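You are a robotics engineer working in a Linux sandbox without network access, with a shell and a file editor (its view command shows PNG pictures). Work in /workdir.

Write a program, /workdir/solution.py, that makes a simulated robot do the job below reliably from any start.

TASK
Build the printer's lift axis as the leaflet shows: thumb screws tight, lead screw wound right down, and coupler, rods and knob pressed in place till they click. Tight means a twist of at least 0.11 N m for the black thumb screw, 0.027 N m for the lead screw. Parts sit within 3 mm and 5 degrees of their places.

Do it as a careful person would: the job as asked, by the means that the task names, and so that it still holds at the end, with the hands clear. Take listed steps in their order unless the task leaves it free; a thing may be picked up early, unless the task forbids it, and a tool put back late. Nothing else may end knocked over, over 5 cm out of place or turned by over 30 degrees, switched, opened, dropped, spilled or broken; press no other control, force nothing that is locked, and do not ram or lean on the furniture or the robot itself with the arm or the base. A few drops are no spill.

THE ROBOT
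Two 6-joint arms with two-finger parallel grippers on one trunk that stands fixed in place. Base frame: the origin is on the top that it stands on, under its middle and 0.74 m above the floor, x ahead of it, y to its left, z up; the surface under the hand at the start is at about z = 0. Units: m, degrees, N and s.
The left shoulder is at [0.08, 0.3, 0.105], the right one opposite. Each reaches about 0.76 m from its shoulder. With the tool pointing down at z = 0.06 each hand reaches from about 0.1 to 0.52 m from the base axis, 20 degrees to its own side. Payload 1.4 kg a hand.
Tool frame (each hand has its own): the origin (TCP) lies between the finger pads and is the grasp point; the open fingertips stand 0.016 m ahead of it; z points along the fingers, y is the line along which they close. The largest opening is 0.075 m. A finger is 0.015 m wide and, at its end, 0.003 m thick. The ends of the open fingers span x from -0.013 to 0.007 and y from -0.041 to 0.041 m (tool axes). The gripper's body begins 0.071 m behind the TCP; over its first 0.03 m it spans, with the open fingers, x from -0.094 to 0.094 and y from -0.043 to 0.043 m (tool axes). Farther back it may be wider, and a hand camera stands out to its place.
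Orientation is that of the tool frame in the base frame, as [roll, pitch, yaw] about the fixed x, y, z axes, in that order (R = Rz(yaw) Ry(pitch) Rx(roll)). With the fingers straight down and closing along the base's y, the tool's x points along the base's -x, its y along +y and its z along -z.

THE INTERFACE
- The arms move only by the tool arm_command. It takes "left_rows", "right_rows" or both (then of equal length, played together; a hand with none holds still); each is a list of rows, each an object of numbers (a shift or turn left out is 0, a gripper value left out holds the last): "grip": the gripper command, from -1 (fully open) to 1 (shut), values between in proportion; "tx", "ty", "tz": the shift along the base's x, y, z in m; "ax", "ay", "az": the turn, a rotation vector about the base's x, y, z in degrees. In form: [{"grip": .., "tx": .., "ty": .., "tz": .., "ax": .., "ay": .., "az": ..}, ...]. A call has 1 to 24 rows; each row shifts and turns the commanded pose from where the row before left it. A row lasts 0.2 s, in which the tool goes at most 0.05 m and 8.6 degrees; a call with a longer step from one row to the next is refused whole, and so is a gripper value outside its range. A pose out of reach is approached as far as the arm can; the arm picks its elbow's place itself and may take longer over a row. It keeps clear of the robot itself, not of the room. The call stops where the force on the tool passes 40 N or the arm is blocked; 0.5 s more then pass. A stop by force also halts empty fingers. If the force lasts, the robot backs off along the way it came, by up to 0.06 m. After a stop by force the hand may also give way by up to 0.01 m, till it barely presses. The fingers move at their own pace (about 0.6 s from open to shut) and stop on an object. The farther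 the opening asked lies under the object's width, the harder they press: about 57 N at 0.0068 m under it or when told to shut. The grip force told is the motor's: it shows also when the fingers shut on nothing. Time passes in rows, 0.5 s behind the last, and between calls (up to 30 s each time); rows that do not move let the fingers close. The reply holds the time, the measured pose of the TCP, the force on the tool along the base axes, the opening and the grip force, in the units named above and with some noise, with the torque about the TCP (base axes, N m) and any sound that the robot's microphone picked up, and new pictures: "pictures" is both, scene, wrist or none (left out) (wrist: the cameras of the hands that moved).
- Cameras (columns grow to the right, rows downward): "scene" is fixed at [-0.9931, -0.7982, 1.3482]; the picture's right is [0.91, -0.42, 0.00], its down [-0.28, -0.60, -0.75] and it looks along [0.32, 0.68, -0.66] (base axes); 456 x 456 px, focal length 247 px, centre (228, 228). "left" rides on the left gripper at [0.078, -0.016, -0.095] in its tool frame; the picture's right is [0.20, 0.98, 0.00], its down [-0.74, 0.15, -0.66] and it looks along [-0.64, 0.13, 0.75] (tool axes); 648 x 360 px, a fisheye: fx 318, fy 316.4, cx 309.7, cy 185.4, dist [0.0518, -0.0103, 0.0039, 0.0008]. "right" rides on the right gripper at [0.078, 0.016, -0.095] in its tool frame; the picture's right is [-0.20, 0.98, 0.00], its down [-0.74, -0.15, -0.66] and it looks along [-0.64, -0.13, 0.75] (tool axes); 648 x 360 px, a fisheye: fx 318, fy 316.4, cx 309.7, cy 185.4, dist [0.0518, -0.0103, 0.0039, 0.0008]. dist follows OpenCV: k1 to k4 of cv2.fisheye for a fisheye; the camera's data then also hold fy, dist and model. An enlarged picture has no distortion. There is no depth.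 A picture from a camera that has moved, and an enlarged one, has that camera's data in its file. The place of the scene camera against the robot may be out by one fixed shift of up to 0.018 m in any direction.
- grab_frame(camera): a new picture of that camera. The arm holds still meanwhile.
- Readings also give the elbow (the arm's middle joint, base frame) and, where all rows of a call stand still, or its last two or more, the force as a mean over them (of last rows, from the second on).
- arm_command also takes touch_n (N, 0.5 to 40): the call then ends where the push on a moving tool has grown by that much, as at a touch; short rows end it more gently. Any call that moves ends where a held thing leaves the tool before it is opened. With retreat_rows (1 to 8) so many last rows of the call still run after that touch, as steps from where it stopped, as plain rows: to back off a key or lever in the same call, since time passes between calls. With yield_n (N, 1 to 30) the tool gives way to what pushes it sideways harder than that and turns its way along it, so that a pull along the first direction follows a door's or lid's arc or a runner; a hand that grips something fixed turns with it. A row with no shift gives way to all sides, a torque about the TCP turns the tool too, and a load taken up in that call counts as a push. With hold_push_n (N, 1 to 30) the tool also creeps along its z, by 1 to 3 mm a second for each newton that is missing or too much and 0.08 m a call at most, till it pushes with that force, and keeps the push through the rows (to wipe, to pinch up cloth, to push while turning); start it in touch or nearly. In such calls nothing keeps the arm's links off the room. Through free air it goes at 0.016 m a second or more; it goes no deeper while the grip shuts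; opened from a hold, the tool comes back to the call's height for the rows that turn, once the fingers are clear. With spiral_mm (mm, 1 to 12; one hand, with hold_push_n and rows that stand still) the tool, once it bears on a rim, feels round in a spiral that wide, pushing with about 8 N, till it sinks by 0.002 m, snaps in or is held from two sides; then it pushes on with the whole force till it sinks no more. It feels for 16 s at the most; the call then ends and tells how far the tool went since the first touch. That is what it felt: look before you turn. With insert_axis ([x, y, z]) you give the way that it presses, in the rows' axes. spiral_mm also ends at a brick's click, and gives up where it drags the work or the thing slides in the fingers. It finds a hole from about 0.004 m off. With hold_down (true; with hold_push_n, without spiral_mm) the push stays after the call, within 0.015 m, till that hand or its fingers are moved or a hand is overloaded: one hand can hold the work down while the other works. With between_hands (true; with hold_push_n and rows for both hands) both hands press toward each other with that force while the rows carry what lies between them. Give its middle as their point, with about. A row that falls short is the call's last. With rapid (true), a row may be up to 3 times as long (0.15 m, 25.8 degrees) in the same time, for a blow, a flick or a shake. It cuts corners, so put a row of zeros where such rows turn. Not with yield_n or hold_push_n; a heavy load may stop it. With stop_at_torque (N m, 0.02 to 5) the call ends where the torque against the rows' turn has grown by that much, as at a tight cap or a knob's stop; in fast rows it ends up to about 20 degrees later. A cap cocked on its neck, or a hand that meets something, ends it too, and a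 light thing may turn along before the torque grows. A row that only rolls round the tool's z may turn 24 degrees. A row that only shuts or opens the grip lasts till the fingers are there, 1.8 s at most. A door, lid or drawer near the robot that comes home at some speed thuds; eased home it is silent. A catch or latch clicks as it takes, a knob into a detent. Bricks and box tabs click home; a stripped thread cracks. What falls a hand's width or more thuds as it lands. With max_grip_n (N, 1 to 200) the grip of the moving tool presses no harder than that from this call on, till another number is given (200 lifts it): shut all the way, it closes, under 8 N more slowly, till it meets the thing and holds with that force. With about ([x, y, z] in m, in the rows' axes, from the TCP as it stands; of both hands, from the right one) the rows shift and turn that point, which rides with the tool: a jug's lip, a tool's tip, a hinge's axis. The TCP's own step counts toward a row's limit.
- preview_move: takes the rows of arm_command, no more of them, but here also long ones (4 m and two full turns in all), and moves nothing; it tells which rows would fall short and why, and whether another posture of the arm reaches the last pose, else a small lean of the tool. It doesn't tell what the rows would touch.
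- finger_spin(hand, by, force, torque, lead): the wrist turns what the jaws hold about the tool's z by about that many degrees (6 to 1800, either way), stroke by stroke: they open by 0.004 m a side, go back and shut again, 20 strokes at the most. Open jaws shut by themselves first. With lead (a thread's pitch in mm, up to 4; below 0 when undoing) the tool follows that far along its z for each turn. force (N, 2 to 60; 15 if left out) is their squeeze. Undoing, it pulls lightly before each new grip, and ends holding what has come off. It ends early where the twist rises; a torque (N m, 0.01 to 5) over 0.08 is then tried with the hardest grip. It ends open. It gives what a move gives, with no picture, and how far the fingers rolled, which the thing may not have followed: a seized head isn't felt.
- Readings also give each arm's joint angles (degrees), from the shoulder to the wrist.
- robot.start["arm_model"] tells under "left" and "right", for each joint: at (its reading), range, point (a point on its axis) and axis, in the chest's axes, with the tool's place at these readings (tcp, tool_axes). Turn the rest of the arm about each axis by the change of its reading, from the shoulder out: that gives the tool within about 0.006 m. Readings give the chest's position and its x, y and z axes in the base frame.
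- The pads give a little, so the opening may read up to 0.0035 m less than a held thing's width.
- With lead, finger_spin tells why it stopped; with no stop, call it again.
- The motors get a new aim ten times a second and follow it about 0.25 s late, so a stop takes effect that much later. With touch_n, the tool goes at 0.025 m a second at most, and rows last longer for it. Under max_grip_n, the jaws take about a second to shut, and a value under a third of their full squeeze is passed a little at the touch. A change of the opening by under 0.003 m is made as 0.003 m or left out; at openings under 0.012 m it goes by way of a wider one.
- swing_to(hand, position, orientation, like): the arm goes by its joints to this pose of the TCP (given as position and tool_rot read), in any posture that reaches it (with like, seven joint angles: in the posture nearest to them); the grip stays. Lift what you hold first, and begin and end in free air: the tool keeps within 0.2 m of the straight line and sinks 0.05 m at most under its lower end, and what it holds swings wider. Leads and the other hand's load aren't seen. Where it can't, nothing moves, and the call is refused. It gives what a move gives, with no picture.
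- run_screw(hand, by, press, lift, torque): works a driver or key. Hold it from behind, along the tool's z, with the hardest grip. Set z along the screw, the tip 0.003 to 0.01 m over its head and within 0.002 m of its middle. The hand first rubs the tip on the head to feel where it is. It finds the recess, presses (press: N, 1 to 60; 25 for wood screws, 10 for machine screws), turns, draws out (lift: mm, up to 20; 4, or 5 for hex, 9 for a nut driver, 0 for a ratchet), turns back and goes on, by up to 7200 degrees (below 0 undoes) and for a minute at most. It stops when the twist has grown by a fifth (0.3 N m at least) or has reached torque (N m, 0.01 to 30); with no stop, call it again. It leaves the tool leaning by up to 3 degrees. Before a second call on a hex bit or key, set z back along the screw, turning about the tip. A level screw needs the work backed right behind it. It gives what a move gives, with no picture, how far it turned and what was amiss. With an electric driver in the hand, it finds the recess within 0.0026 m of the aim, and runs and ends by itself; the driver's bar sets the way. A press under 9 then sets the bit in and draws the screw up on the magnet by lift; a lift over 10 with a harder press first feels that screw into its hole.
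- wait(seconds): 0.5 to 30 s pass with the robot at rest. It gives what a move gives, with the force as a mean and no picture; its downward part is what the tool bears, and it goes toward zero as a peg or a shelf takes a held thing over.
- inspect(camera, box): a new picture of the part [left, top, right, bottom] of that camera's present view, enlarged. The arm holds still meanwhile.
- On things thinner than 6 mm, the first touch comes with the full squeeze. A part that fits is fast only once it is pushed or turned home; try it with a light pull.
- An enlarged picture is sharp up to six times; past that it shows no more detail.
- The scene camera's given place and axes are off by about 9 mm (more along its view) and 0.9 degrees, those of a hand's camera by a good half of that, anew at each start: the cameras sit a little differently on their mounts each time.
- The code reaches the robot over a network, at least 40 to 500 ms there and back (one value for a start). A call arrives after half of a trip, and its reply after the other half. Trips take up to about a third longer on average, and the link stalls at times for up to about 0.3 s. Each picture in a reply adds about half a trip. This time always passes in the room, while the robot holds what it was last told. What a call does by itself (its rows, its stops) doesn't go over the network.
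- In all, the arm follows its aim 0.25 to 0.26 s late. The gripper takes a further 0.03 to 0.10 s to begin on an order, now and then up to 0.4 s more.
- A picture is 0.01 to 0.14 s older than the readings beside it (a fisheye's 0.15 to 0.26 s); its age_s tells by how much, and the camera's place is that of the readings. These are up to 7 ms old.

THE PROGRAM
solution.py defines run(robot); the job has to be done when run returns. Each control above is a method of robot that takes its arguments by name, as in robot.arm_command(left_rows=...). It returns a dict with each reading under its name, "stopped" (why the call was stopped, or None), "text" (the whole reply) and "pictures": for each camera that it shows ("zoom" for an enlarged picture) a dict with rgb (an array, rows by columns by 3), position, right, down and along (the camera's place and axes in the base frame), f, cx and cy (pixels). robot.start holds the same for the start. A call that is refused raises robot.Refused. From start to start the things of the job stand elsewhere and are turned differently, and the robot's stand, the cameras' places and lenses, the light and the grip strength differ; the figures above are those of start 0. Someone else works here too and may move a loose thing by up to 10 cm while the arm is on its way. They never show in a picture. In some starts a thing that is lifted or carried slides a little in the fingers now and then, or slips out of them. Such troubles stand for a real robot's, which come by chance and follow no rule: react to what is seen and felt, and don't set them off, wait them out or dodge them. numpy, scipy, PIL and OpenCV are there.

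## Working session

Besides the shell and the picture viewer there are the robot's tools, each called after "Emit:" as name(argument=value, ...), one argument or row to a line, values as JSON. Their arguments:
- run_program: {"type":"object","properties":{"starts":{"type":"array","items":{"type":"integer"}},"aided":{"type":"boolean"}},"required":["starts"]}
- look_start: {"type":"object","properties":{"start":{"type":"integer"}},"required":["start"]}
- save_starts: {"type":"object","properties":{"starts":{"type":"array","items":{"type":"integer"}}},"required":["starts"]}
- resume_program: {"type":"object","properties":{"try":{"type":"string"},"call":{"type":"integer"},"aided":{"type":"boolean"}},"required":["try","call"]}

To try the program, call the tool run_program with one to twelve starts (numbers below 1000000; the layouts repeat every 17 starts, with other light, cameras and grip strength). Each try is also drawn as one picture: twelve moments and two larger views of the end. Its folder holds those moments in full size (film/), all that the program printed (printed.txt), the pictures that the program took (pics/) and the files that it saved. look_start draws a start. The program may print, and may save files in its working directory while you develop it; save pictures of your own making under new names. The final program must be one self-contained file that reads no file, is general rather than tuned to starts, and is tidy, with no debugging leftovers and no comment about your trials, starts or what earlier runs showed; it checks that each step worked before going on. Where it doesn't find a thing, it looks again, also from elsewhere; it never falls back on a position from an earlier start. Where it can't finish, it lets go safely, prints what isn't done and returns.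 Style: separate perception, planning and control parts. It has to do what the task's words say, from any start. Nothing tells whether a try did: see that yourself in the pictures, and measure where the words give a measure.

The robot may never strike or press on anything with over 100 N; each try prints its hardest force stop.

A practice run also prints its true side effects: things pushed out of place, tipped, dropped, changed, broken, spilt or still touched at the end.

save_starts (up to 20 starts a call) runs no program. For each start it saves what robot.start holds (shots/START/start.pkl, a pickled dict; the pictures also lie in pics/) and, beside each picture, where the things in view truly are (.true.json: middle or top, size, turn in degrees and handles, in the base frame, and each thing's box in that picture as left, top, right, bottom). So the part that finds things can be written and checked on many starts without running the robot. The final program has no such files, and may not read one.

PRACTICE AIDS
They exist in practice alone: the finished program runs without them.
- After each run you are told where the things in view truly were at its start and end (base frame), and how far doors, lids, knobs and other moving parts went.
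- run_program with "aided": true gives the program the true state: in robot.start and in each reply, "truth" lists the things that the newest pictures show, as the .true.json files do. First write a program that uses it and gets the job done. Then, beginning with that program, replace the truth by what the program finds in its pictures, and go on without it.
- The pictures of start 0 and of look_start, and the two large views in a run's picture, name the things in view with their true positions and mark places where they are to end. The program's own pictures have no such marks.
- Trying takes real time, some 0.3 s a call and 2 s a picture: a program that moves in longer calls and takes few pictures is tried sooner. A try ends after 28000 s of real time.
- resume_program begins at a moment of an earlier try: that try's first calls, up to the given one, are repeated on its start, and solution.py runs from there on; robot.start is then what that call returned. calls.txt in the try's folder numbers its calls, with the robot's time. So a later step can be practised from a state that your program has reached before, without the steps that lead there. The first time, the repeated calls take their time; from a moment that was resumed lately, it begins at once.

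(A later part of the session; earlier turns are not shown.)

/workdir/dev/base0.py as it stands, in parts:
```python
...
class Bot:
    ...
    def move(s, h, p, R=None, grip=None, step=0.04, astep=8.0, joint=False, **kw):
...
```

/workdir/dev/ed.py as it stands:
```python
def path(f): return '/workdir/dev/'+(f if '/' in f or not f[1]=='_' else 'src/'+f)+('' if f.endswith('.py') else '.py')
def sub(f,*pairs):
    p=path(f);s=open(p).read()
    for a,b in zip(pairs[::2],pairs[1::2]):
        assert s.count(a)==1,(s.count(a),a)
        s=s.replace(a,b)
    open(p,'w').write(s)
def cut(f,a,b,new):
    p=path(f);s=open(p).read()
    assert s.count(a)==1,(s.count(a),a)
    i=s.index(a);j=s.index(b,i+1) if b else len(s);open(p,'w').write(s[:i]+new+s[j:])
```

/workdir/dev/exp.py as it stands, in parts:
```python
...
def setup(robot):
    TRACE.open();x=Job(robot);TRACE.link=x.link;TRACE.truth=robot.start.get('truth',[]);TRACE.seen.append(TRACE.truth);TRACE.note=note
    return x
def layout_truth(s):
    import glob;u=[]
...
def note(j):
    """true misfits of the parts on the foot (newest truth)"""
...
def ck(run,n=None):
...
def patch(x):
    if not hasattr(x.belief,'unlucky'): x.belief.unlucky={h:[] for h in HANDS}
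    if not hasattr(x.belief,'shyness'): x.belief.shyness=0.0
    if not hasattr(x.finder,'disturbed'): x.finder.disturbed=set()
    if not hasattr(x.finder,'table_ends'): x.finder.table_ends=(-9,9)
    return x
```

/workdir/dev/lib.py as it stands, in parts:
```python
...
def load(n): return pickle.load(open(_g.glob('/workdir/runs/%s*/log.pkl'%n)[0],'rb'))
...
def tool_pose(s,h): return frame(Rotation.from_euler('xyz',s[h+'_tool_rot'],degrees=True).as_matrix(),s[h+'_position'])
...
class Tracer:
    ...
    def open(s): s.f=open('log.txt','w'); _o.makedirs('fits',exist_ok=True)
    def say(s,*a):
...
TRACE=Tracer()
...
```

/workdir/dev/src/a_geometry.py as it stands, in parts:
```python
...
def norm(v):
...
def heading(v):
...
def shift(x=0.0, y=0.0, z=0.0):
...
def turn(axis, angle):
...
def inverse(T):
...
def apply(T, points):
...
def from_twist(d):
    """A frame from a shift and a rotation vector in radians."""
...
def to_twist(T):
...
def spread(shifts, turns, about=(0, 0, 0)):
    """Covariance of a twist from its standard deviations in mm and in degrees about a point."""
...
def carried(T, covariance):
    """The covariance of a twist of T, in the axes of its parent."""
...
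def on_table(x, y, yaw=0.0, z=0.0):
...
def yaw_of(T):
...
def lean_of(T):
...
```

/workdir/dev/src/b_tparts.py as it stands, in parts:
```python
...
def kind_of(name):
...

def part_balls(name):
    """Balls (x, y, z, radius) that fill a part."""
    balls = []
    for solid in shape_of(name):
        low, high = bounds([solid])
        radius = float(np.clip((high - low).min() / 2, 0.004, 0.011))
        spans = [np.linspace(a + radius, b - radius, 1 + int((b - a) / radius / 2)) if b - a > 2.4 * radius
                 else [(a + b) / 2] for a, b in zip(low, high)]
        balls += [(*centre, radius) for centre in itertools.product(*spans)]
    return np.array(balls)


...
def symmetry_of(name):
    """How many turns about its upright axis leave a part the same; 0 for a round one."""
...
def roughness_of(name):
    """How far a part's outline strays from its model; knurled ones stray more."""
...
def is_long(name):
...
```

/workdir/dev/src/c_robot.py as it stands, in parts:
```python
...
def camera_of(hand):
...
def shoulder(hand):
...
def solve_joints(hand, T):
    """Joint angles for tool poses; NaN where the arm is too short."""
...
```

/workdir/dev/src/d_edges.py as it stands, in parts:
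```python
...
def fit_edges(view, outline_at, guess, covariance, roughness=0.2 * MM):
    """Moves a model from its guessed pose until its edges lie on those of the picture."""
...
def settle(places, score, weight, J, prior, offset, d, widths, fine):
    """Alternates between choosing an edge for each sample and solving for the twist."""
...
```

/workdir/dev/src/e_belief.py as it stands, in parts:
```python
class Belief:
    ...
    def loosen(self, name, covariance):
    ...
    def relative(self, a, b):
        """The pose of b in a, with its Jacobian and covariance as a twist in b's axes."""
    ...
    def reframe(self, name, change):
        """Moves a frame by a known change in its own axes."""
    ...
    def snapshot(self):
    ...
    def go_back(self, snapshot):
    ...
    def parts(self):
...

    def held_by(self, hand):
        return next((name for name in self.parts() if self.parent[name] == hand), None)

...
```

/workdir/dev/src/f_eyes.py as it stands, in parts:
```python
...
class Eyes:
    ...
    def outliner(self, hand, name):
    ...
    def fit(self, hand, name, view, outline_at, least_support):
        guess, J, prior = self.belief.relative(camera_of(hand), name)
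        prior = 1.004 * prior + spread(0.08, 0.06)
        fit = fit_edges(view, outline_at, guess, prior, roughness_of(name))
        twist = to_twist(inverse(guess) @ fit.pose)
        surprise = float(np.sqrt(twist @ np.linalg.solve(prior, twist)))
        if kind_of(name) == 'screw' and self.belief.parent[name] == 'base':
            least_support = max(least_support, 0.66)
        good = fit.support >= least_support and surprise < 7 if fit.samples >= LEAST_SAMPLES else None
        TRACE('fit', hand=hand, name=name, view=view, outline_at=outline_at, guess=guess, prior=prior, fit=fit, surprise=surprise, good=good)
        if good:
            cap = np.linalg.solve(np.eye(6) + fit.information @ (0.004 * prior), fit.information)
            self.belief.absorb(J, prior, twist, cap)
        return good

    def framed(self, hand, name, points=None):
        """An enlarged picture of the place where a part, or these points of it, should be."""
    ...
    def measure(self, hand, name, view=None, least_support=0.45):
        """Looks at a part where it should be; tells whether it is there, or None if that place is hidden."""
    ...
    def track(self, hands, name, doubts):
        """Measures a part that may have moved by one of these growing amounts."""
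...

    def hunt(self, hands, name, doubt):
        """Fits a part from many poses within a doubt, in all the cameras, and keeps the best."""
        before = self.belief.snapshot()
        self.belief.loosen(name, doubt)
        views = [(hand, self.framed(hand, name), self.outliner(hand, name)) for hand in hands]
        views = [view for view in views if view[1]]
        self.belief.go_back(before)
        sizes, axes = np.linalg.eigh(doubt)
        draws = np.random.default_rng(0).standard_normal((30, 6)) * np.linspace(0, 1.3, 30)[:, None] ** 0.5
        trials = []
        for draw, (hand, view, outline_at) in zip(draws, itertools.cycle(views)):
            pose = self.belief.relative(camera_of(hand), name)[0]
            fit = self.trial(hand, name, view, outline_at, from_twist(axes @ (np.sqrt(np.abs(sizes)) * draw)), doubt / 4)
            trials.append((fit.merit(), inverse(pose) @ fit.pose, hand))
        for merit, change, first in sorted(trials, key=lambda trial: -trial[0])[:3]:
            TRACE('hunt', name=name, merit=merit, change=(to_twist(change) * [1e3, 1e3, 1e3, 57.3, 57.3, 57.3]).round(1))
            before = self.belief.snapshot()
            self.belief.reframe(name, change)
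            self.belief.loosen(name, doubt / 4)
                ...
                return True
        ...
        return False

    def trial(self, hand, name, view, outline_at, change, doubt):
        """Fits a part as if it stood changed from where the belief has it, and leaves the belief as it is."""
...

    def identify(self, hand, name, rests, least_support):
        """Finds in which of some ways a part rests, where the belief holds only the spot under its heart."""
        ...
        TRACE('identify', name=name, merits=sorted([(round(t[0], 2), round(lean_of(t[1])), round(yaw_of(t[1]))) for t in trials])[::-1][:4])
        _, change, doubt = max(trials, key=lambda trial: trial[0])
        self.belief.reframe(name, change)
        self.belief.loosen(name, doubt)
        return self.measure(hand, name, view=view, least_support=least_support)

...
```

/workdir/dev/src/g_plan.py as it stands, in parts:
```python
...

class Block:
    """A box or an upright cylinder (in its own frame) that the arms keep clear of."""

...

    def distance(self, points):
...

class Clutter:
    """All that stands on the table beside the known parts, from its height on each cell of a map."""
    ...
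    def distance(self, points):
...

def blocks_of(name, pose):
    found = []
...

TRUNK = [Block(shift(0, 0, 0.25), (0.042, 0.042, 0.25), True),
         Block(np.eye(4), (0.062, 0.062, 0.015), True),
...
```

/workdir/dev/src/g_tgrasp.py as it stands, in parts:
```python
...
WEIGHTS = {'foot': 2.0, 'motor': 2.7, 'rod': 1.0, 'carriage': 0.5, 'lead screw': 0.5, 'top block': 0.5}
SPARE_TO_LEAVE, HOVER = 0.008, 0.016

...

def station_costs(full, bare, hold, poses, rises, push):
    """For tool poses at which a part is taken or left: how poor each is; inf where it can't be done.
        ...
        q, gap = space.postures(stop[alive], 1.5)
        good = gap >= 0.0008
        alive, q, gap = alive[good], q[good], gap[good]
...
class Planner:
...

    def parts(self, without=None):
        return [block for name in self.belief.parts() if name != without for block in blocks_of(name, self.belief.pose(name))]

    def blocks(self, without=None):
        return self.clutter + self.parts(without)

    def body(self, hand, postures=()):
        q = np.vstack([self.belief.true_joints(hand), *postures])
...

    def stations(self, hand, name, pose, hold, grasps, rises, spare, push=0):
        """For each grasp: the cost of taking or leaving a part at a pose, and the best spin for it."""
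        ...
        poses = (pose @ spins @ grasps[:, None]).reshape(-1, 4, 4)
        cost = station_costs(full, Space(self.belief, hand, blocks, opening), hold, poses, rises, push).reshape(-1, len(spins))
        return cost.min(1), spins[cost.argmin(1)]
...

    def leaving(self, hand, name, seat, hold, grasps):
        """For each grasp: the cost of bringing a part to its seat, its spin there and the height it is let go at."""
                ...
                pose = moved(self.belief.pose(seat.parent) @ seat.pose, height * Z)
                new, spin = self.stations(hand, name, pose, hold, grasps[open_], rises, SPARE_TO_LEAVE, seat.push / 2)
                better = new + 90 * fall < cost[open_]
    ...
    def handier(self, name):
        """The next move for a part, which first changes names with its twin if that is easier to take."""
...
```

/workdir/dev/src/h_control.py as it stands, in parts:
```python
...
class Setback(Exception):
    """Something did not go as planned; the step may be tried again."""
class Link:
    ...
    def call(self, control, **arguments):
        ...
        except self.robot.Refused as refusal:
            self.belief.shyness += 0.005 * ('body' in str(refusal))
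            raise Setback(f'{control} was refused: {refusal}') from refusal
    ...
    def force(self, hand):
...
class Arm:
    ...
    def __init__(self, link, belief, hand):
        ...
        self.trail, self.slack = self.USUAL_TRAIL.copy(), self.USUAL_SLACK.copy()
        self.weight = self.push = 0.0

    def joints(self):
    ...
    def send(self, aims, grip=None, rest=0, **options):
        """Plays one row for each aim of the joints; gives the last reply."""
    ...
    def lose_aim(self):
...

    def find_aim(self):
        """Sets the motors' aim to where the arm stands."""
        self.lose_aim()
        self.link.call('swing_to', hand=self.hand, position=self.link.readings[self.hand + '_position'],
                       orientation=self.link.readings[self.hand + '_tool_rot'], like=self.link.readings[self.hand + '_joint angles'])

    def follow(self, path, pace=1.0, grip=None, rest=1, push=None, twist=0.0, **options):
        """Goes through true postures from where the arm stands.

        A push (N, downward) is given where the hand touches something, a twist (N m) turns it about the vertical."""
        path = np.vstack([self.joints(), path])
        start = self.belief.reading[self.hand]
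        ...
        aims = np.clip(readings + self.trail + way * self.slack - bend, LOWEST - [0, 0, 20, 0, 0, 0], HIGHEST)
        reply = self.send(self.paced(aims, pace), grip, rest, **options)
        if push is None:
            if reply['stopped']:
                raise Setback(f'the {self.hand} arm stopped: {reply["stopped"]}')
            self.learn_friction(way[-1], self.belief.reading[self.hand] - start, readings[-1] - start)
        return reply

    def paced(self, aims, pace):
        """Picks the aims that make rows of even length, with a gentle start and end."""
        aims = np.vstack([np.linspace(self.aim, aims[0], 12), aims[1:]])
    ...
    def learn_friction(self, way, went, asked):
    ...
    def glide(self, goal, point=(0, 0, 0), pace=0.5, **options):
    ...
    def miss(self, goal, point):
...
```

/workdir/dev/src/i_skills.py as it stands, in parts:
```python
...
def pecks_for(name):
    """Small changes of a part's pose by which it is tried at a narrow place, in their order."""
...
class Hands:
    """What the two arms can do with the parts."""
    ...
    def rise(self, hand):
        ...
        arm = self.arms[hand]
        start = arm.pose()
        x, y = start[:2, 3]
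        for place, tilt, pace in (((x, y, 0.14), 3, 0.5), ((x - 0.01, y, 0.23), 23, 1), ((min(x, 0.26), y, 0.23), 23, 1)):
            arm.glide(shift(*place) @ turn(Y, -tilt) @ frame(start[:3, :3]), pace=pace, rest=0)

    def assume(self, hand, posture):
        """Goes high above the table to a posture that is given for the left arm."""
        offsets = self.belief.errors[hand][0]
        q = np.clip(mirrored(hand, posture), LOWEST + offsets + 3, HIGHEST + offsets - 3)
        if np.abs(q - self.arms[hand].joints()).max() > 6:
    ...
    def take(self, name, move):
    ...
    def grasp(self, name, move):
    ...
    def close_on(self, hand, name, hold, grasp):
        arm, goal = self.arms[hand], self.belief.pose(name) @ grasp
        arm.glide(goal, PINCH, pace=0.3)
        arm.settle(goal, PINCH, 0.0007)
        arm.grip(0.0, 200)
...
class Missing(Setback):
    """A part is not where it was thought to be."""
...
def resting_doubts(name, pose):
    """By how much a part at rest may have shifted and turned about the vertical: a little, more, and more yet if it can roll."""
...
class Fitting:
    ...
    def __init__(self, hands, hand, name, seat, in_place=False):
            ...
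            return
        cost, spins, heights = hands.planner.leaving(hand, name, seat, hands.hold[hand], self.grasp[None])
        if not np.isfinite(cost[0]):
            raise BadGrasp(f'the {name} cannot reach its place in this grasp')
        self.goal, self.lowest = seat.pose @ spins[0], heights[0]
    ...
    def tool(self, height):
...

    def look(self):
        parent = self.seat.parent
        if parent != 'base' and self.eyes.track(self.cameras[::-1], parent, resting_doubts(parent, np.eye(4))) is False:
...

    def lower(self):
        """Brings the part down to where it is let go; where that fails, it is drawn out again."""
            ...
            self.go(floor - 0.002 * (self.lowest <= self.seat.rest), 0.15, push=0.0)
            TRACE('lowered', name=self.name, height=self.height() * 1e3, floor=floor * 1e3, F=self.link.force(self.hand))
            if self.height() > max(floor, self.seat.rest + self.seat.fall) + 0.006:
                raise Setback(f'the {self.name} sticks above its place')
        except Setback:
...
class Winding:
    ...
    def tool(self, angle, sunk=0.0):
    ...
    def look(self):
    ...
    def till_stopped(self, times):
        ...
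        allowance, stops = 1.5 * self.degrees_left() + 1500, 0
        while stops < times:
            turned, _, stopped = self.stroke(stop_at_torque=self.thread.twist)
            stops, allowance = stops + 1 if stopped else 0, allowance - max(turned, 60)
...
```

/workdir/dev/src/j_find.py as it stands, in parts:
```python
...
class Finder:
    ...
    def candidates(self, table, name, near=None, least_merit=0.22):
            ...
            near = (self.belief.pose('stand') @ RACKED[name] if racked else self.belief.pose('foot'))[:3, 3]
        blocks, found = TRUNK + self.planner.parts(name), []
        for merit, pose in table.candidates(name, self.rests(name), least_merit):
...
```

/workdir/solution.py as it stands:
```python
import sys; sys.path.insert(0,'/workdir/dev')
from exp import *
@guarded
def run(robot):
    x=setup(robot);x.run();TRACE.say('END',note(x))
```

```bash
cd /workdir/dev; cat > e1.py <<'E'
from ed import *
# 1 rise
cut('i_skills',"        start = arm.pose()\n        x, y = start[:2, 3]","    def assume(",
'''        start = arm.pose()
        outward = start[:2, 3] - shoulder(hand)[:2]
        plane, far = on_table(*shoulder(hand)[:2], heading(outward)), norm(outward)
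        facing = turn(Z, yaw_of(start @ DOWN) - heading(outward)) @ DOWN
        for reach, height, tilt, pace in ((far, 0.14, 3, 0.5), (far - 0.01, 0.23, 23, 1), (min(far, 0.2), 0.23, 23, 1)):
            if start[2, 3] < 0.2:
                arm.glide(plane @ shift(reach, 0, height) @ turn(Y, -tilt) @ facing, pace=pace, rest=0)

''')
# 2 find_aim
sub('h_control',"self.belief.shyness += 0.005 * ('body' in str(refusal))","self.belief.shyness = min(0.015, self.belief.shyness + 0.005 * ('body' in str(refusal)))",
"        self.weight = self.push = 0.0\n","        self.weight, self.push, self.astray = 0.0, 0.0, False\n")
cut('h_control',"    def find_aim(self):","    def follow(",
'''    def find_aim(self):
        """Sets the motors' aim to where the arm stands; if the robot refuses that here, it is done after the next move."""
        self.lose_aim()
        place, orientation, joints = (self.link.readings[self.hand + key] for key in ('_position', '_tool_rot', '_joint angles'))
        try:
            self.link.call('swing_to', hand=self.hand, position=place, orientation=orientation, like=joints)
            self.astray = False
        except Setback:
            self.astray = True

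''')
sub('h_control',"""        reply = self.send(self.paced(aims, pace), grip, rest, **options)
        if push is None:
            if reply['stopped']:
                raise Setback(f'the {self.hand} arm stopped: {reply["stopped"]}')
            self.learn_friction(way[-1], self.belief.reading[self.hand] - start, readings[-1] - start)
""","""        reply = self.send(self.paced(aims, pace), grip, rest, **options)
        if push is None:
            if reply['stopped']:
                raise Setback(f'the {self.hand} arm stopped: {reply["stopped"]}')
            if self.astray:
                self.find_aim()
            else:
                self.learn_friction(way[-1], self.belief.reading[self.hand] - start, readings[-1] - start)
""")
# 3 slides
cut('f_eyes',"    def hunt(self, hands, name, doubt):","    def trial(",
'''    def guesses(self, hands, name, doubt):
        """Pictures of all the room that a doubt leaves a part, and changes of its pose that suit one of them, best first."""
        before = self.belief.snapshot()
        self.belief.loosen(name, doubt)
        views = [(hand, self.framed(hand, name), self.outliner(hand, name)) for hand in hands]
        views = [view for view in views if view[1]]
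        self.belief.go_back(before)
        sizes, axes = np.linalg.eigh(doubt)
        draws = np.random.default_rng(0).standard_normal((30, 6)) * np.linspace(0, 1.3, 30)[:, None] ** 0.5
        trials = []
        for draw, (hand, view, outline_at) in zip(draws, itertools.cycle(views)):
            pose = self.belief.relative(camera_of(hand), name)[0]
            fit = self.trial(hand, name, view, outline_at, from_twist(axes @ (np.sqrt(np.abs(sizes)) * draw)), doubt / 4)
            trials.append((fit.merit(), inverse(pose) @ fit.pose, hand))
        return views, sorted(trials, key=lambda trial: -trial[0])

    def remeasure(self, name, change, doubt, views, first, least_support):
        """Changes a part's pose in the belief and measures it from there in each view, that of one hand first."""
        self.belief.reframe(name, change)
        self.belief.loosen(name, doubt)
        return [self.measure(hand, name, view, least_support) for hand, view, _ in sorted(views, key=lambda view: view[0] != first)]

    def hunt(self, hands, name, doubt):
        """Fits a part from many poses within a doubt, in all the cameras, and keeps the best."""
        views, trials = self.guesses(hands, name, doubt)
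        for merit, change, first in trials[:3]:
            TRACE('hunt', name=name, merit=merit, change=(to_twist(change) * [1e3, 1e3, 1e3, 57.3, 57.3, 57.3]).round(1))
            before = self.belief.snapshot()
            results = self.remeasure(name, change, doubt / 4, views, first, 0.5)
            if merit > 0.5 and True in results and (False not in results or merit > 0.65):
                return True
            self.belief.go_back(before)
        return False

    def track_held(self, hands, name, doubts, wary):
        """Measures a part that may have slid in the fingers by a little or by much; tells whether its pose is sure."""
        self.belief.loosen(name, doubts[0])
        before, held = self.belief.snapshot(), self.belief.local[name]
        results = [self.measure(hand, name, least_support=0.38 if is_long(name) and self.belief.parent[name] == hand else 0.55)
                   for hand in hands]
        change = inverse(held) @ self.belief.local[name]
        if False not in results and not wary and norm(change[:3, 3]) < 0.003 and lean_of(change) < 2:
            return True
        outcomes = [self.belief.snapshot()]
        self.belief.go_back(before)
        views, trials = self.guesses(hands, name, doubts[1])
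        for hand, _, _ in views:
            for _, change, _ in [trial for trial in trials if trial[2] == hand][:3]:
                before = self.belief.snapshot()
                self.remeasure(name, change, doubts[1] / 9, views, hand, 0.3)
                outcomes.append(self.belief.snapshot())
                self.belief.go_back(before)
        merits = []
        for outcome in outcomes:
            self.belief.go_back(outcome)
            merits.append(self.agreement(name, views) - 0.04 * bool(merits))
        TRACE('held', name=name, merits=np.round(merits, 2), changes=[(to_twist(inverse(held) @ o['local'][name]) * [1e3, 1e3, 1e3, 57.3, 57.3, 57.3]).round().astype(int).tolist() for o in outcomes])
        self.belief.go_back(outcomes[int(np.argmax(merits))])
        return max(merits) > 0.4

    def agreement(self, name, views):
        """How well a part's believed pose suits all these views together."""
        fits = [self.trial(hand, name, view, outline_at, np.eye(4), spread(0.1, 0.1), 0.0) for hand, view, outline_at in views]
        return sum(fit.support * fit.samples for fit in fits) / (15 + sum(fit.samples for fit in fits))

''')
cut('f_eyes',"    def trial(","    def identify(",
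'''    def trial(self, hand, name, view, outline_at, change, doubt, unsure=1.0):
        """Fits a part as if it stood changed from where the belief has it, and leaves the belief as it is."""
        pose, _, covariance = self.belief.relative(camera_of(hand), name)
        return self.fitted(hand, name, view, outline_at, pose @ change, unsure * carried(inverse(change), covariance) + doubt)

    def fitted(self, hand, name, view, outline_at, guess, prior):
        """A fit of a part's edges; that of a loose screw, which is easily mistaken, counts less if it reaches into another part."""
        fit = fit_edges(view, outline_at, guess, prior, roughness_of(name))
        if kind_of(name) == 'screw' and self.belief.parent[name] == 'base':
            balls = part_balls(name)
            centres = apply(self.belief.pose(camera_of(hand)) @ fit.pose, balls[:, :3])
            if any((block.distance(centres) - balls[:, 3]).min() < -0.0035 for block in self.belief.blocks(name)):
                fit.support *= 0.6
        return fit

''')
sub('f_eyes',"        fit = fit_edges(view, outline_at, guess, prior, roughness_of(name))\n        twist","        fit = self.fitted(hand, name, view, outline_at, guess, prior)\n        twist",
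"        _, change, doubt = max(trials, key=lambda trial: trial[0])\n","        merit, change, doubt = max(trials, key=lambda trial: trial[0])\n",
"        return self.measure(hand, name, view=view, least_support=least_support)","        return merit > least_support - 0.15 and self.measure(hand, name, view, least_support)")
s=open(path('g_plan')).read()
i=s.index('class Block:');j=s.index('class Clutter:');blk=s[i:j];s=s[:i]+s[j:]
i=s.index('def blocks_of(');j=s.index('TRUNK = [');bo=s[i:j];s=s[:i]+s[j:]
open(path('g_plan'),'w').write(s)
sub('b_tparts','def part_balls(name):',blk+bo+'def part_balls(name):')
sub('e_belief',"    def held_by(self, hand):","""    def blocks(self, without=None):
        return [block for name in self.parts() if name != without for block in blocks_of(name, self.pose(name))]

    def held_by(self, hand):""")
cut('g_tgrasp',"    def parts(self, without=None):","    def body(","""    def blocks(self, without=None):
        return self.clutter + self.belief.blocks(without)

""")
sub('j_find',"self.planner.parts(name)","self.belief.blocks(name)")
cut('i_skills',"    def look(self):\n        parent = self.seat.parent","    def lower(",
'''    def look(self, wary=False):
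        """Measures the seat and the part; one that has slid far in the fingers is planned for anew."""
        parent, setbacks = self.seat.parent, len(self.belief.unlucky[self.hand])
        if parent != 'base' and self.eyes.track(self.cameras[::-1], parent, resting_doubts(parent, np.eye(4))) is False:
            raise Missing(parent)
        for guide in self.seat.guides:
            self.eyes.track(self.cameras, guide, [spread([0.2, 0.2, 0.05], [0.1, 0.1, 0.3 * bool(symmetry_of(guide))])])
        slides = [carried(self.grasp, spread([size, 0.15 * size, size], [0.2 * size, turned, 0.2 * size], PINCH)) for size, turned in ((0.7, 1.4), (3, 6))]
        slides[1] += spread([0.1, 0.1, 10 if is_long(self.name) else 5], 0.1)
        sure = self.eyes.track_held(self.cameras[::-1] if is_long(self.name) else self.cameras, self.name, slides, wary or setbacks > 0)
        slide = self.grasp @ self.belief.local[self.name]
        if parent != 'base' and setbacks < 5 and not (sure and norm(slide[:3, 3]) < 0.006 and lean_of(slide) < 4):
            raise Setback(f'the {self.name} has slid in the fingers')

    def enter(self, entry):
        """Feels the part past a narrow place; a round one, which can't jam, is also given a light push."""
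        depth = min(0.006, entry - self.lowest + 0.003)
        for attempt, offset in enumerate(pecks_for(self.name)):
            if attempt:
                self.go(entry + 0.005)
            if attempt < 2 and entry == self.seat.top or attempt == 1:
                self.look(attempt > 0)
            self.offset = offset
            self.go(entry + 0.004, 0.25)
            if self.height() > entry + 0.008 or self.arm.settle(self.tool(entry + 0.002), self.tip()) > 0.005:
                break
            for push in (0.0, 4.0) if attempt and not symmetry_of(self.name) else (0.0,):
                self.go(entry - depth, 0.12, push=push)
                TRACE('enter', name=self.name, attempt=attempt, push=push, past=(entry - self.height()) * 1e3, F=self.link.force(self.hand))
                if self.height() < entry - min(0.003, entry - self.lowest - 0.001):
                    return
        raise Setback(f'the {self.name} does not go in')

''')
sub('i_skills',"""floor=floor * 1e3, F=self.link.force(self.hand))
            if self.height() > max(floor, self.seat.rest + self.seat.fall) + 0.006:
""","""floor=floor * 1e3, F=self.link.force(self.hand), lat=(self.arm.miss(self.tool(floor), self.tip())[:2] * 1e3).round(1))
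            aside = norm(self.arm.miss(self.tool(floor), self.tip())[:2]) * (self.seat.parent != 'base')
            if self.height() > max(floor, self.seat.rest + self.seat.fall) + 0.006 or aside > 0.005:
""",
"        arm.glide(goal, PINCH, pace=0.3)\n","        arm.glide(goal, PINCH, pace=0.15)\n",
"        while stops < times:\n","        while stops < (times if self.height() < 0.002 else 3):\n",
"""        cost, spins, heights = hands.planner.leaving(hand, name, seat, hands.hold[hand], self.grasp[None])
        if not np.isfinite(cost[0]):
""","""        for margin in (LEAST_GAP, -0.001):
            cost, spins, heights = hands.planner.leaving(hand, name, seat, hands.hold[hand], self.grasp[None], margin)
            if np.isfinite(cost[0]):
                break
        else:
""")
sub('g_tgrasp',"SPARE_TO_LEAVE, HOVER = 0.008, 0.016","SPARE_TO_LEAVE, HOVER, LEAST_GAP = 0.008, 0.016, 0.0008",
"def station_costs(full, bare, hold, poses, rises, push):","def station_costs(full, bare, hold, poses, rises, push, margin):",
"good = gap >= 0.0008","good = gap >= margin",
"rises, spare, push=0):","rises, spare, push=0, margin=LEAST_GAP):",
"hold, poses, rises, push).reshape","hold, poses, rises, push, margin).reshape",
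"    def leaving(self, hand, name, seat, hold, grasps):","    def leaving(self, hand, name, seat, hold, grasps, margin=LEAST_GAP):",
"SPARE_TO_LEAVE, seat.push / 2)","SPARE_TO_LEAVE, seat.push / 2, margin)")
sub('./exp',"    return x\n" if False else "    if not hasattr(x.finder,'table_ends')","    for a in x.hands.arms.values():\n        if not hasattr(a,'astray'): a.astray=False\n    if not hasattr(x.finder,'table_ends')")
E
python3 e1.py; grep -n "planner.parts\|self.parts(" src/* *.py | grep -v "^src/e_belief\|^e1" | head; cat > t1.py <<'E'
from exp import *
for s in (0,5,9):
    d=pickle.load(open('/workdir/shots/%d/start.pkl'%s,'rb'))
    for hand in HANDS:
        start=tool_pose(d,hand)
        outward = start[:2, 3] - shoulder(hand)[:2]
        plane, far = on_table(*shoulder(hand)[:2], heading(outward)), norm(outward)
        facing = turn(Z, yaw_of(start @ DOWN) - heading(outward)) @ DOWN
        for reach, height, tilt, pace in ((far, 0.14, 3, 0.5), (far - 0.01, 0.23, 23, 1), (min(far, 0.2), 0.23, 23, 1)):
            print(s,hand,solve_joints(hand,plane @ shift(reach, 0, height) @ turn(Y, -tilt) @ facing).round())
E
python3 t1.py
```

```text
0 left [-1. 22. 74. 81.  0. -1.]
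0 left [-1.  5. 75. 77.  0. -1.]
0 left [ -1. -21.  97.  81.   0.  -1.]
0 right [ 1. 22. 74. 81. -0.  1.]
0 right [ 1.  5. 75. 77. -0.  1.]
0 right [  1. -21.  97.  81.  -0.   1.]
5 left [-1. 22. 74. 81.  0. -1.]
5 left [-1.  5. 75. 77.  0. -1.]
5 left [ -1. -21.  97.  81.   0.  -1.]
5 right [  1.   1. 100.  76.  -0.   1.]
5 right [  1. -15.  93.  79.  -0.   1.]
5 right [  1. -21.  97.  81.  -0.   1.]
9 left [-1. 22. 75. 81.  0. -1.]
9 left [-1.  5. 76. 77.  0. -1.]
9 left [ -1. -21.  97.  81.   0.  -1.]
9 right [-62.  18.  79.  79.   0. -62.]
9 right [-60.   1.  82.  74.   3. -61.]
9 right [-53. -26. 103.  81.   6. -54.]
```

```bash
cd /workdir/dev; cat >> exp.py <<'E'
def start_number(): return int(__import__('os').getcwd().split('start')[-1].split('_')[0])
def slippery(seed,share=1.0):
    """dev: make the belief wrong as if the part had slid"""
    rng=np.random.default_rng(seed);take=Hands.take
    def bad(self,name,move):
        take(self,name,move)
        if name=='foot' or rng.uniform()>share: return
        b=self.belief;down=rng.uniform(2,12 if is_long(name) else 5.5)*MM;side=rng.uniform(-3,3)*MM;ang=rng.uniform(1,6)*rng.choice([-1,1])
        old=b.local[name];b.local[name]=shift(*PINCH)@shift(side,0,0)@turn(Y,ang)@shift(*-PINCH)@old@shift(z=down)
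        TRACE.say('FAKE SLIDE',name,'to find',(to_twist(inverse(b.local[name])@old)*[1e3,1e3,1e3,57.3,57.3,57.3]).round(1))
    Hands.take=bad
E
cat > harness.py <<'E'
import sys; sys.path.insert(0,'/workdir/dev')
from exp import *
@guarded
def run(robot):
    if start_number() in (11,12): slippery(start_number())
    x=setup(robot);x.run();TRACE.say('END',note(x))
E
cp harness.py ../solution.py; python3 -c "
from exp import *
x=ck('044_start2','0126');print(x.planner.handier('motor').cost)"; df -h /workdir | tail -1; du -sh /workdir/runs
```

```text
0.6115544648821467
/dev/vda        252G   15G   67G  18% /
14G	/workdir/runs
```

Emit:
run_program(
  starts=[1,9,0,6,11,12],
  aided=true,
)

```text
start 1: the program ran to its end; ended at 2333 s after 1145 calls; force stops 0; side effects: none; picture: runs/046_start1/film.png
truly, at the start (base frame, m): axis foot middle [0.179, 0.1, 0.023], turned -87.0 degrees; lift motor middle [0.118, -0.152, 0.03], turned -88.0 degrees; motor strap middle [0.274, 0.284, 0.004], turned -68.0 degrees; stop sleeve middle [0.285, -0.005, 0.03], turned 16.0 degrees; brass bushing middle [0.366, 0.159, 0.012], turned -54.0 degrees; stop sleeve middle [0.348, 0.11, 0.03], turned 104.0 degrees; brass bushing middle [0.271, 0.131, 0.012], turned -177.0 degrees; lift carriage middle [0.226, -0.231, 0.01], turned -39.0 degrees; top block middle [0.125, -0.04, 0.009], turned 153.0 degrees; black thumb screw middle [0.362, -0.162, 0.026], turned 90.0 degrees; guide rod middle [0.362, -0.036, 0.09], turned 90.0 degrees; black thumb screw middle [0.408, -0.217, 0.006], turned -22.0 degrees; guide rod middle [0.362, -0.078, 0.09], turned 90.0 degrees; shaft coupler middle [0.259, 0.2, 0.01], turned 31.0 degrees; lead screw middle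 [0.362, -0.12, 0.073], turned 90.0 degrees; jog knob middle [0.248, 0.379, 0.009], turned 66.0 degrees
truly, at the end (base frame, m): axis foot middle [0.178, 0.1, 0.023], turned -87.0 degrees; lift motor middle [0.179, 0.1, 0.038], turned 93.0 degrees; motor strap middle [0.178, 0.1, 0.05], turned -88.0 degrees; brass bushing middle [0.18, 0.058, 0.101], turned -92.0 degrees; lift carriage middle [0.178, 0.1, 0.098], turned 92.0 degrees; top block middle [0.178, 0.1, 0.175], turned 93.0 degrees; guide rod middle [0.176, 0.142, 0.093], turned -148.0 degrees; lead screw middle [0.178, 0.1, 0.138], turned 108.0 degrees; jog knob middle [0.178, 0.1, 0.202], turned -37.0 degrees; output carrier middle [0.197, 0.485, 0.018], turned -105.0 degrees; output bearing middle [0.267, 0.472, 0.004], turned 90.0 degrees; filament drive wheel middle [0.33, 0.472, 0.009], turned 90.0 degrees; ring gear middle [0.214, 0.576, 0.015], turned -82.0 degrees; gearbox cover middle [0.324, 0.559, 0.007], turned -100.0 degrees; leaflet middle [0.551, 0.199, 0.133], turned -87.0 degrees; leaflet middle [0.541, 0.7, 0.133], turned -90.0 degrees
The lift axis is built.

start 9: the program ran to its end; ended at 2026 s after 1225 calls; force stops 0; side effects: none; picture: runs/046_start9/film.png
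truly, at the start (base frame, m): axis foot middle [0.357, -0.237, 0.023], turned 177.0 degrees; lift motor middle [0.095, -0.144, 0.03], turned -49.0 degrees; brass bushing middle [0.253, -0.419, 0.012], turned -76.0 degrees; lift carriage middle [0.136, -0.465, 0.01], turned 106.0 degrees; top block middle [0.303, -0.553, 0.009], turned -121.0 degrees; black thumb screw middle [0.358, -0.442, 0.009], turned -110.0 degrees; guide rod middle [0.412, -0.336, 0.09], turned 90.0 degrees; guide rod middle [0.412, -0.378, 0.09], turned 90.0 degrees; shaft coupler middle [0.358, -0.045, 0.01], turned -164.0 degrees; lead screw middle [0.412, -0.42, 0.073], turned 90.0 degrees; jog knob middle [0.44, -0.034, 0.009], turned -128.0 degrees; gearbox cover middle [0.374, 0.259, 0.007], turned -100.0 degrees; filament drive wheel middle [0.38, 0.172, 0.009], turned 90.0 degrees; ring gear middle [0.264, 0.276, 0.015], turned -82.0 degrees; output bearing middle [0.317, 0.172, 0.004], turned 90.0 degrees; output carrier middle [0.247, 0.185, 0.018], turned -105.0 degrees
truly, at the end (base frame, m): axis foot middle [0.356, -0.237, 0.023], turned 177.0 degrees; lift motor middle [0.356, -0.237, 0.038], turned -3.0 degrees; motor strap middle [0.356, -0.237, 0.05], turned -3.0 degrees; stop sleeve middle [0.398, -0.239, 0.058], turned 127.0 degrees; brass bushing middle [0.314, -0.235, 0.101], turned -21.0 degrees; stop sleeve middle [0.314, -0.235, 0.058], turned -98.0 degrees; brass bushing middle [0.398, -0.239, 0.101], turned 24.0 degrees; lift carriage middle [0.357, -0.237, 0.098], turned 178.0 degrees; top block middle [0.356, -0.237, 0.175], turned -3.0 degrees; black thumb screw middle [0.355, -0.268, 0.053], turned -150.0 degrees; guide rod middle [0.398, -0.239, 0.093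], turned 57.0 degrees; shaft coupler middle [0.356, -0.237, 0.069], turned -155.0 degrees; lead screw middle [0.357, -0.237, 0.138], turned 133.0 degrees; jog knob middle [0.357, -0.237, 0.202], turned -161.0 degrees; planet carrier middle [0.247, 0.515, 0.014], turned -70.0 degrees; ring gear middle [0.264, 0.276, 0.015], turned -82.0 degrees
The lift axis is built.

start 0: the program ran to its end; ended at 434 s after 269 calls; force stops 0; side effects: none; picture: runs/046_start0/film.png
truly, at the start (base frame, m): axis foot middle [0.156, 0.019, 0.023], turned -165.0 degrees; lift motor middle [0.309, 0.166, 0.03], turned 72.0 degrees; stop sleeve middle [0.326, 0.059, 0.03], turned -61.0 degrees; stop sleeve middle [0.282, -0.007, 0.03], turned -164.0 degrees; brass bushing middle [0.234, -0.089, 0.012], turned -109.0 degrees; lift carriage middle [0.134, -0.15, 0.01], turned -134.0 degrees; top block middle [0.26, -0.348, 0.009], turned 107.0 degrees; black thumb screw middle [0.379, -0.193, 0.009], turned -34.0 degrees; guide rod middle [0.312, -0.086, 0.09], turned 90.0 degrees; black thumb screw middle [0.36, -0.27, 0.009], turned -49.0 degrees; guide rod middle [0.312, -0.128, 0.09], turned 90.0 degrees; shaft coupler middle [0.281, 0.059, 0.01], turned 1.0 degrees; lead screw middle [0.312, -0.17, 0.073], turned 90.0 degrees; jog knob middle [0.261, 0.246, 0.009], turned 16.0 degrees; leaflet middle [0.489, 0.155, 0.133], turned -96.0 degrees; filament drive wheel middle [0.28, 0.422, 0.009], turned 90.0 degrees
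truly, at the end (base frame, m): axis foot middle [0.17, -0.003, 0.023], turned -143.0 degrees; lift motor middle [0.17, -0.004, 0.038], turned -53.0 degrees; motor strap middle [0.151, 0.213, 0.004], turned -117.0 degrees; stop sleeve middle [0.326, 0.059, 0.03], turned -61.0 degrees; brass bushing middle [0.032, 0.071, 0.012], turned 126.0 degrees; stop sleeve middle [0.282, -0.007, 0.03], turned -164.0 degrees; lift carriage middle [0.134, -0.15, 0.01], turned -134.0 degrees; top block middle [0.26, -0.348, 0.009], turned 107.0 degrees; black thumb screw middle [0.379, -0.193, 0.009], turned -34.0 degrees; black thumb screw middle [0.36, -0.27, 0.009], turned -49.0 degrees; shaft coupler middle [0.281, 0.059, 0.01], turned 1.0 degrees; jog knob middle [0.261, 0.246, 0.009], turned 16.0 degrees; filament drive wheel middle [0.28, 0.422, 0.009], turned 90.0 degrees; ring gear middle [0.164, 0.526, 0.015], turned -82.0 degrees; gearbox cover middle [0.274, 0.509, 0.007], turned -100.0 degrees; leaflet middle [0.491, 0.65, 0.133], turned -90.0 degrees
Stopped, as the strap is not where it was. Not done: fit the strap, fit the screw 1, fit the screw 2, run screw 1 in, tighten screw 2, tighten screw 1, fit the coupler, fit the rod 1, fit the rod 2, fit the sleeve 1, fit the sleeve 2, fit the carriage, fit the bushing 1, fit the bushing 2, seat the bushings, fit the lead screw, wind the lead screw down, fit the top block, fit the knob

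start 6: the program ran to its end; ended at 1819 s after 1142 calls; force stops 0; side effects: none; picture: runs/046_start6/film.png
truly, at the start (base frame, m): axis foot middle [0.184, -0.09, 0.023], turned -54.0 degrees; lift motor middle [0.296, 0.273, 0.03], turned 99.0 degrees; motor strap middle [0.245, 0.173, 0.004], turned -118.0 degrees; brass bushing middle [0.336, 0.169, 0.012], turned 111.0 degrees; stop sleeve middle [0.406, 0.104, 0.03], turned -149.0 degrees; lift carriage middle [0.279, -0.312, 0.01], turned -80.0 degrees; top block middle [0.333, -0.078, 0.009], turned 45.0 degrees; black thumb screw middle [0.517, -0.298, 0.009], turned 153.0 degrees; guide rod middle [0.412, -0.136, 0.09], turned 90.0 degrees; black thumb screw middle [0.424, -0.344, 0.009], turned 10.0 degrees; guide rod middle [0.412, -0.178, 0.09], turned 90.0 degrees; shaft coupler middle [0.303, 0.078, 0.01], turned -147.0 degrees; lead screw middle [0.412, -0.22, 0.073], turned 90.0 degrees; jog knob middle [0.413, 0.221, 0.009], turned 113.0 degrees; filament drive wheel middle [0.38, 0.372, 0.009], turned 90.0 degrees; output bearing middle [0.317, 0.372, 0.004], turned 90.0 degrees
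truly, at the end (base frame, m): axis foot middle [0.185, -0.09, 0.023], turned -54.0 degrees; lift motor middle [0.185, -0.09, 0.038], turned 36.0 degrees; motor strap middle [0.185, -0.09, 0.05], turned -54.0 degrees; brass bushing middle [0.209, -0.124, 0.101], turned 108.0 degrees; stop sleeve middle [0.209, -0.124, 0.058], turned 37.0 degrees; top block middle [0.184, -0.089, 0.175], turned 126.0 degrees; shaft coupler middle [0.185, -0.09, 0.069], turned -53.0 degrees; lead screw middle [0.185, -0.089, 0.138], turned 126.0 degrees; jog knob middle [0.185, -0.089, 0.202], turned 59.0 degrees; ring gear middle [0.264, 0.476, 0.015], turned -82.0 degrees; output carrier middle [0.247, 0.385, 0.018], turned -105.0 degrees; output bearing middle [0.317, 0.372, 0.004], turned 90.0 degrees; gearbox cover middle [0.374, 0.459, 0.007], turned -100.0 degrees; filament drive wheel middle [0.38, 0.372, 0.009], turned 90.0 degrees; leaflet middle [0.591, 0.6, 0.133], turned -90.0 degrees
The lift axis is built.

start 11: the program ran to its end; ended at 2565 s after 1646 calls; force stops 0; side effects: none; picture: runs/046_start11/film.png
truly, at the start (base frame, m): axis foot middle [0.261, -0.092, 0.023], turned 83.0 degrees; lift motor middle [0.342, 0.259, 0.03], turned -55.0 degrees; motor strap middle [0.173, 0.226, 0.004], turned -85.0 degrees; stop sleeve middle [0.319, 0.199, 0.03], turned -137.0 degrees; lift carriage middle [0.503, -0.237, 0.01], turned -139.0 degrees; top block middle [0.028, -0.138, 0.009], turned -161.0 degrees; black thumb screw middle [0.362, -0.212, 0.026], turned 90.0 degrees; guide rod middle [0.362, -0.086, 0.09], turned 90.0 degrees; black thumb screw middle [0.362, -0.254, 0.026], turned 90.0 degrees; guide rod middle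 [0.362, -0.128, 0.09], turned 90.0 degrees; shaft coupler middle [0.234, 0.32, 0.01], turned 137.0 degrees; lead screw middle [0.362, -0.17, 0.073], turned 90.0 degrees; jog knob middle [0.277, 0.096, 0.009], turned -143.0 degrees; filament drive wheel middle [0.33, 0.422, 0.009], turned 90.0 degrees; output bearing middle [0.267, 0.422, 0.004], turned 90.0 degrees; leaflet middle [0.554, 0.121, 0.133], turned -88.0 degrees
truly, at the end (base frame, m): axis foot middle [0.261, -0.092, 0.023], turned 84.0 degrees; lift motor middle [0.261, -0.092, 0.038], turned 174.0 degrees; motor strap middle [0.26, -0.092, 0.05], turned -97.0 degrees; stop sleeve middle [0.256, -0.134, 0.058], turned -163.0 degrees; brass bushing middle [0.265, -0.05, 0.101], turned -113.0 degrees; stop sleeve middle [0.266, -0.05, 0.058], turned 130.0 degrees; lift carriage middle [0.261, -0.092, 0.098], turned -96.0 degrees; top block middle [0.261, -0.092, 0.175], turned 84.0 degrees; lead screw middle [0.261, -0.092, 0.138], turned 54.0 degrees; jog knob middle [0.261, -0.092, 0.202], turned -136.0 degrees; output carrier middle [0.197, 0.435, 0.018], turned -105.0 degrees; output bearing middle [0.267, 0.422, 0.004], turned 90.0 degrees; ring gear middle [0.214, 0.526, 0.015], turned -82.0 degrees; filament drive wheel middle [0.33, 0.422, 0.009], turned 90.0 degrees; gearbox cover middle [0.324, 0.509, 0.007], turned -100.0 degrees; planet carrier middle [0.197, 0.765, 0.014], turned -70.0 degrees
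The lift axis is built.

start 12: the program ran to its end; ended at 1518 s after 764 calls; force stops 0; side effects: la rod0 is still touched; picture: runs/046_start12/film.png
truly, at the start (base frame, m): axis foot middle [0.292, -0.062, 0.023], turned -71.0 degrees; lift motor middle [0.427, -0.01, 0.03], turned 23.0 degrees; stop sleeve middle [0.334, 0.166, 0.03], turned 111.0 degrees; stop sleeve middle [0.408, 0.241, 0.03], turned 136.0 degrees; brass bushing middle [0.263, 0.207, 0.012], turned 90.0 degrees; lift carriage middle [0.249, -0.215, 0.01], turned 137.0 degrees; top block middle [0.26, -0.348, 0.009], turned 64.0 degrees; black thumb screw middle [0.453, -0.262, 0.009], turned 38.0 degrees; guide rod middle [0.412, -0.136, 0.09], turned 90.0 degrees; black thumb screw middle [0.445, -0.309, 0.009], turned 90.0 degrees; guide rod middle [0.412, -0.178, 0.09], turned 90.0 degrees; shaft coupler middle [0.312, 0.073, 0.01], turned 65.0 degrees; lead screw middle [0.412, -0.22, 0.073], turned 90.0 degrees; jog knob middle [0.319, 0.119, 0.009], turned 175.0 degrees; filament drive wheel middle [0.38, 0.372, 0.009], turned 90.0 degrees; output bearing middle [0.317, 0.372, 0.004], turned 90.0 degrees
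truly, at the end (base frame, m): axis foot middle [0.292, -0.062, 0.023], turned -71.0 degrees; stop sleeve middle [0.334, 0.166, 0.03], turned 111.0 degrees; brass bushing middle [0.187, -0.097, 0.012], turned -12.0 degrees; stop sleeve middle [0.408, 0.241, 0.03], turned 136.0 degrees; brass bushing middle [0.263, 0.207, 0.012], turned 90.0 degrees; lift carriage middle [0.249, -0.215, 0.01], turned 137.0 degrees; top block middle [0.26, -0.348, 0.009], turned 64.0 degrees; guide rod middle [0.203, -0.443, 0.21], turned 4.0 degrees; guide rod middle [0.412, -0.178, 0.09], turned 90.0 degrees; lead screw middle [0.412, -0.22, 0.073], turned 90.0 degrees; jog knob middle [0.319, 0.119, 0.009], turned 175.0 degrees; ring gear middle [0.264, 0.476, 0.015], turned -82.0 degrees; output bearing middle [0.317, 0.372, 0.004], turned 90.0 degrees; gearbox cover middle [0.374, 0.459, 0.007], turned -100.0 degrees; filament drive wheel middle [0.38, 0.372, 0.009], turned 90.0 degrees; planet carrier middle [0.247, 0.715, 0.014], turned -70.0 degrees
Stopped, as the rod 1 cannot reach its place in this grasp. Not done: fit the rod 1, fit the rod 2, fit the sleeve 1, fit the sleeve 2, fit the carriage, fit the bushing 1, fit the bushing 2, seat the bushings, fit the lead screw, wind the lead screw down, fit the top block, fit the knob
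The right hand is not clear, as the rod 1 cannot reach its place in this grasp.
```

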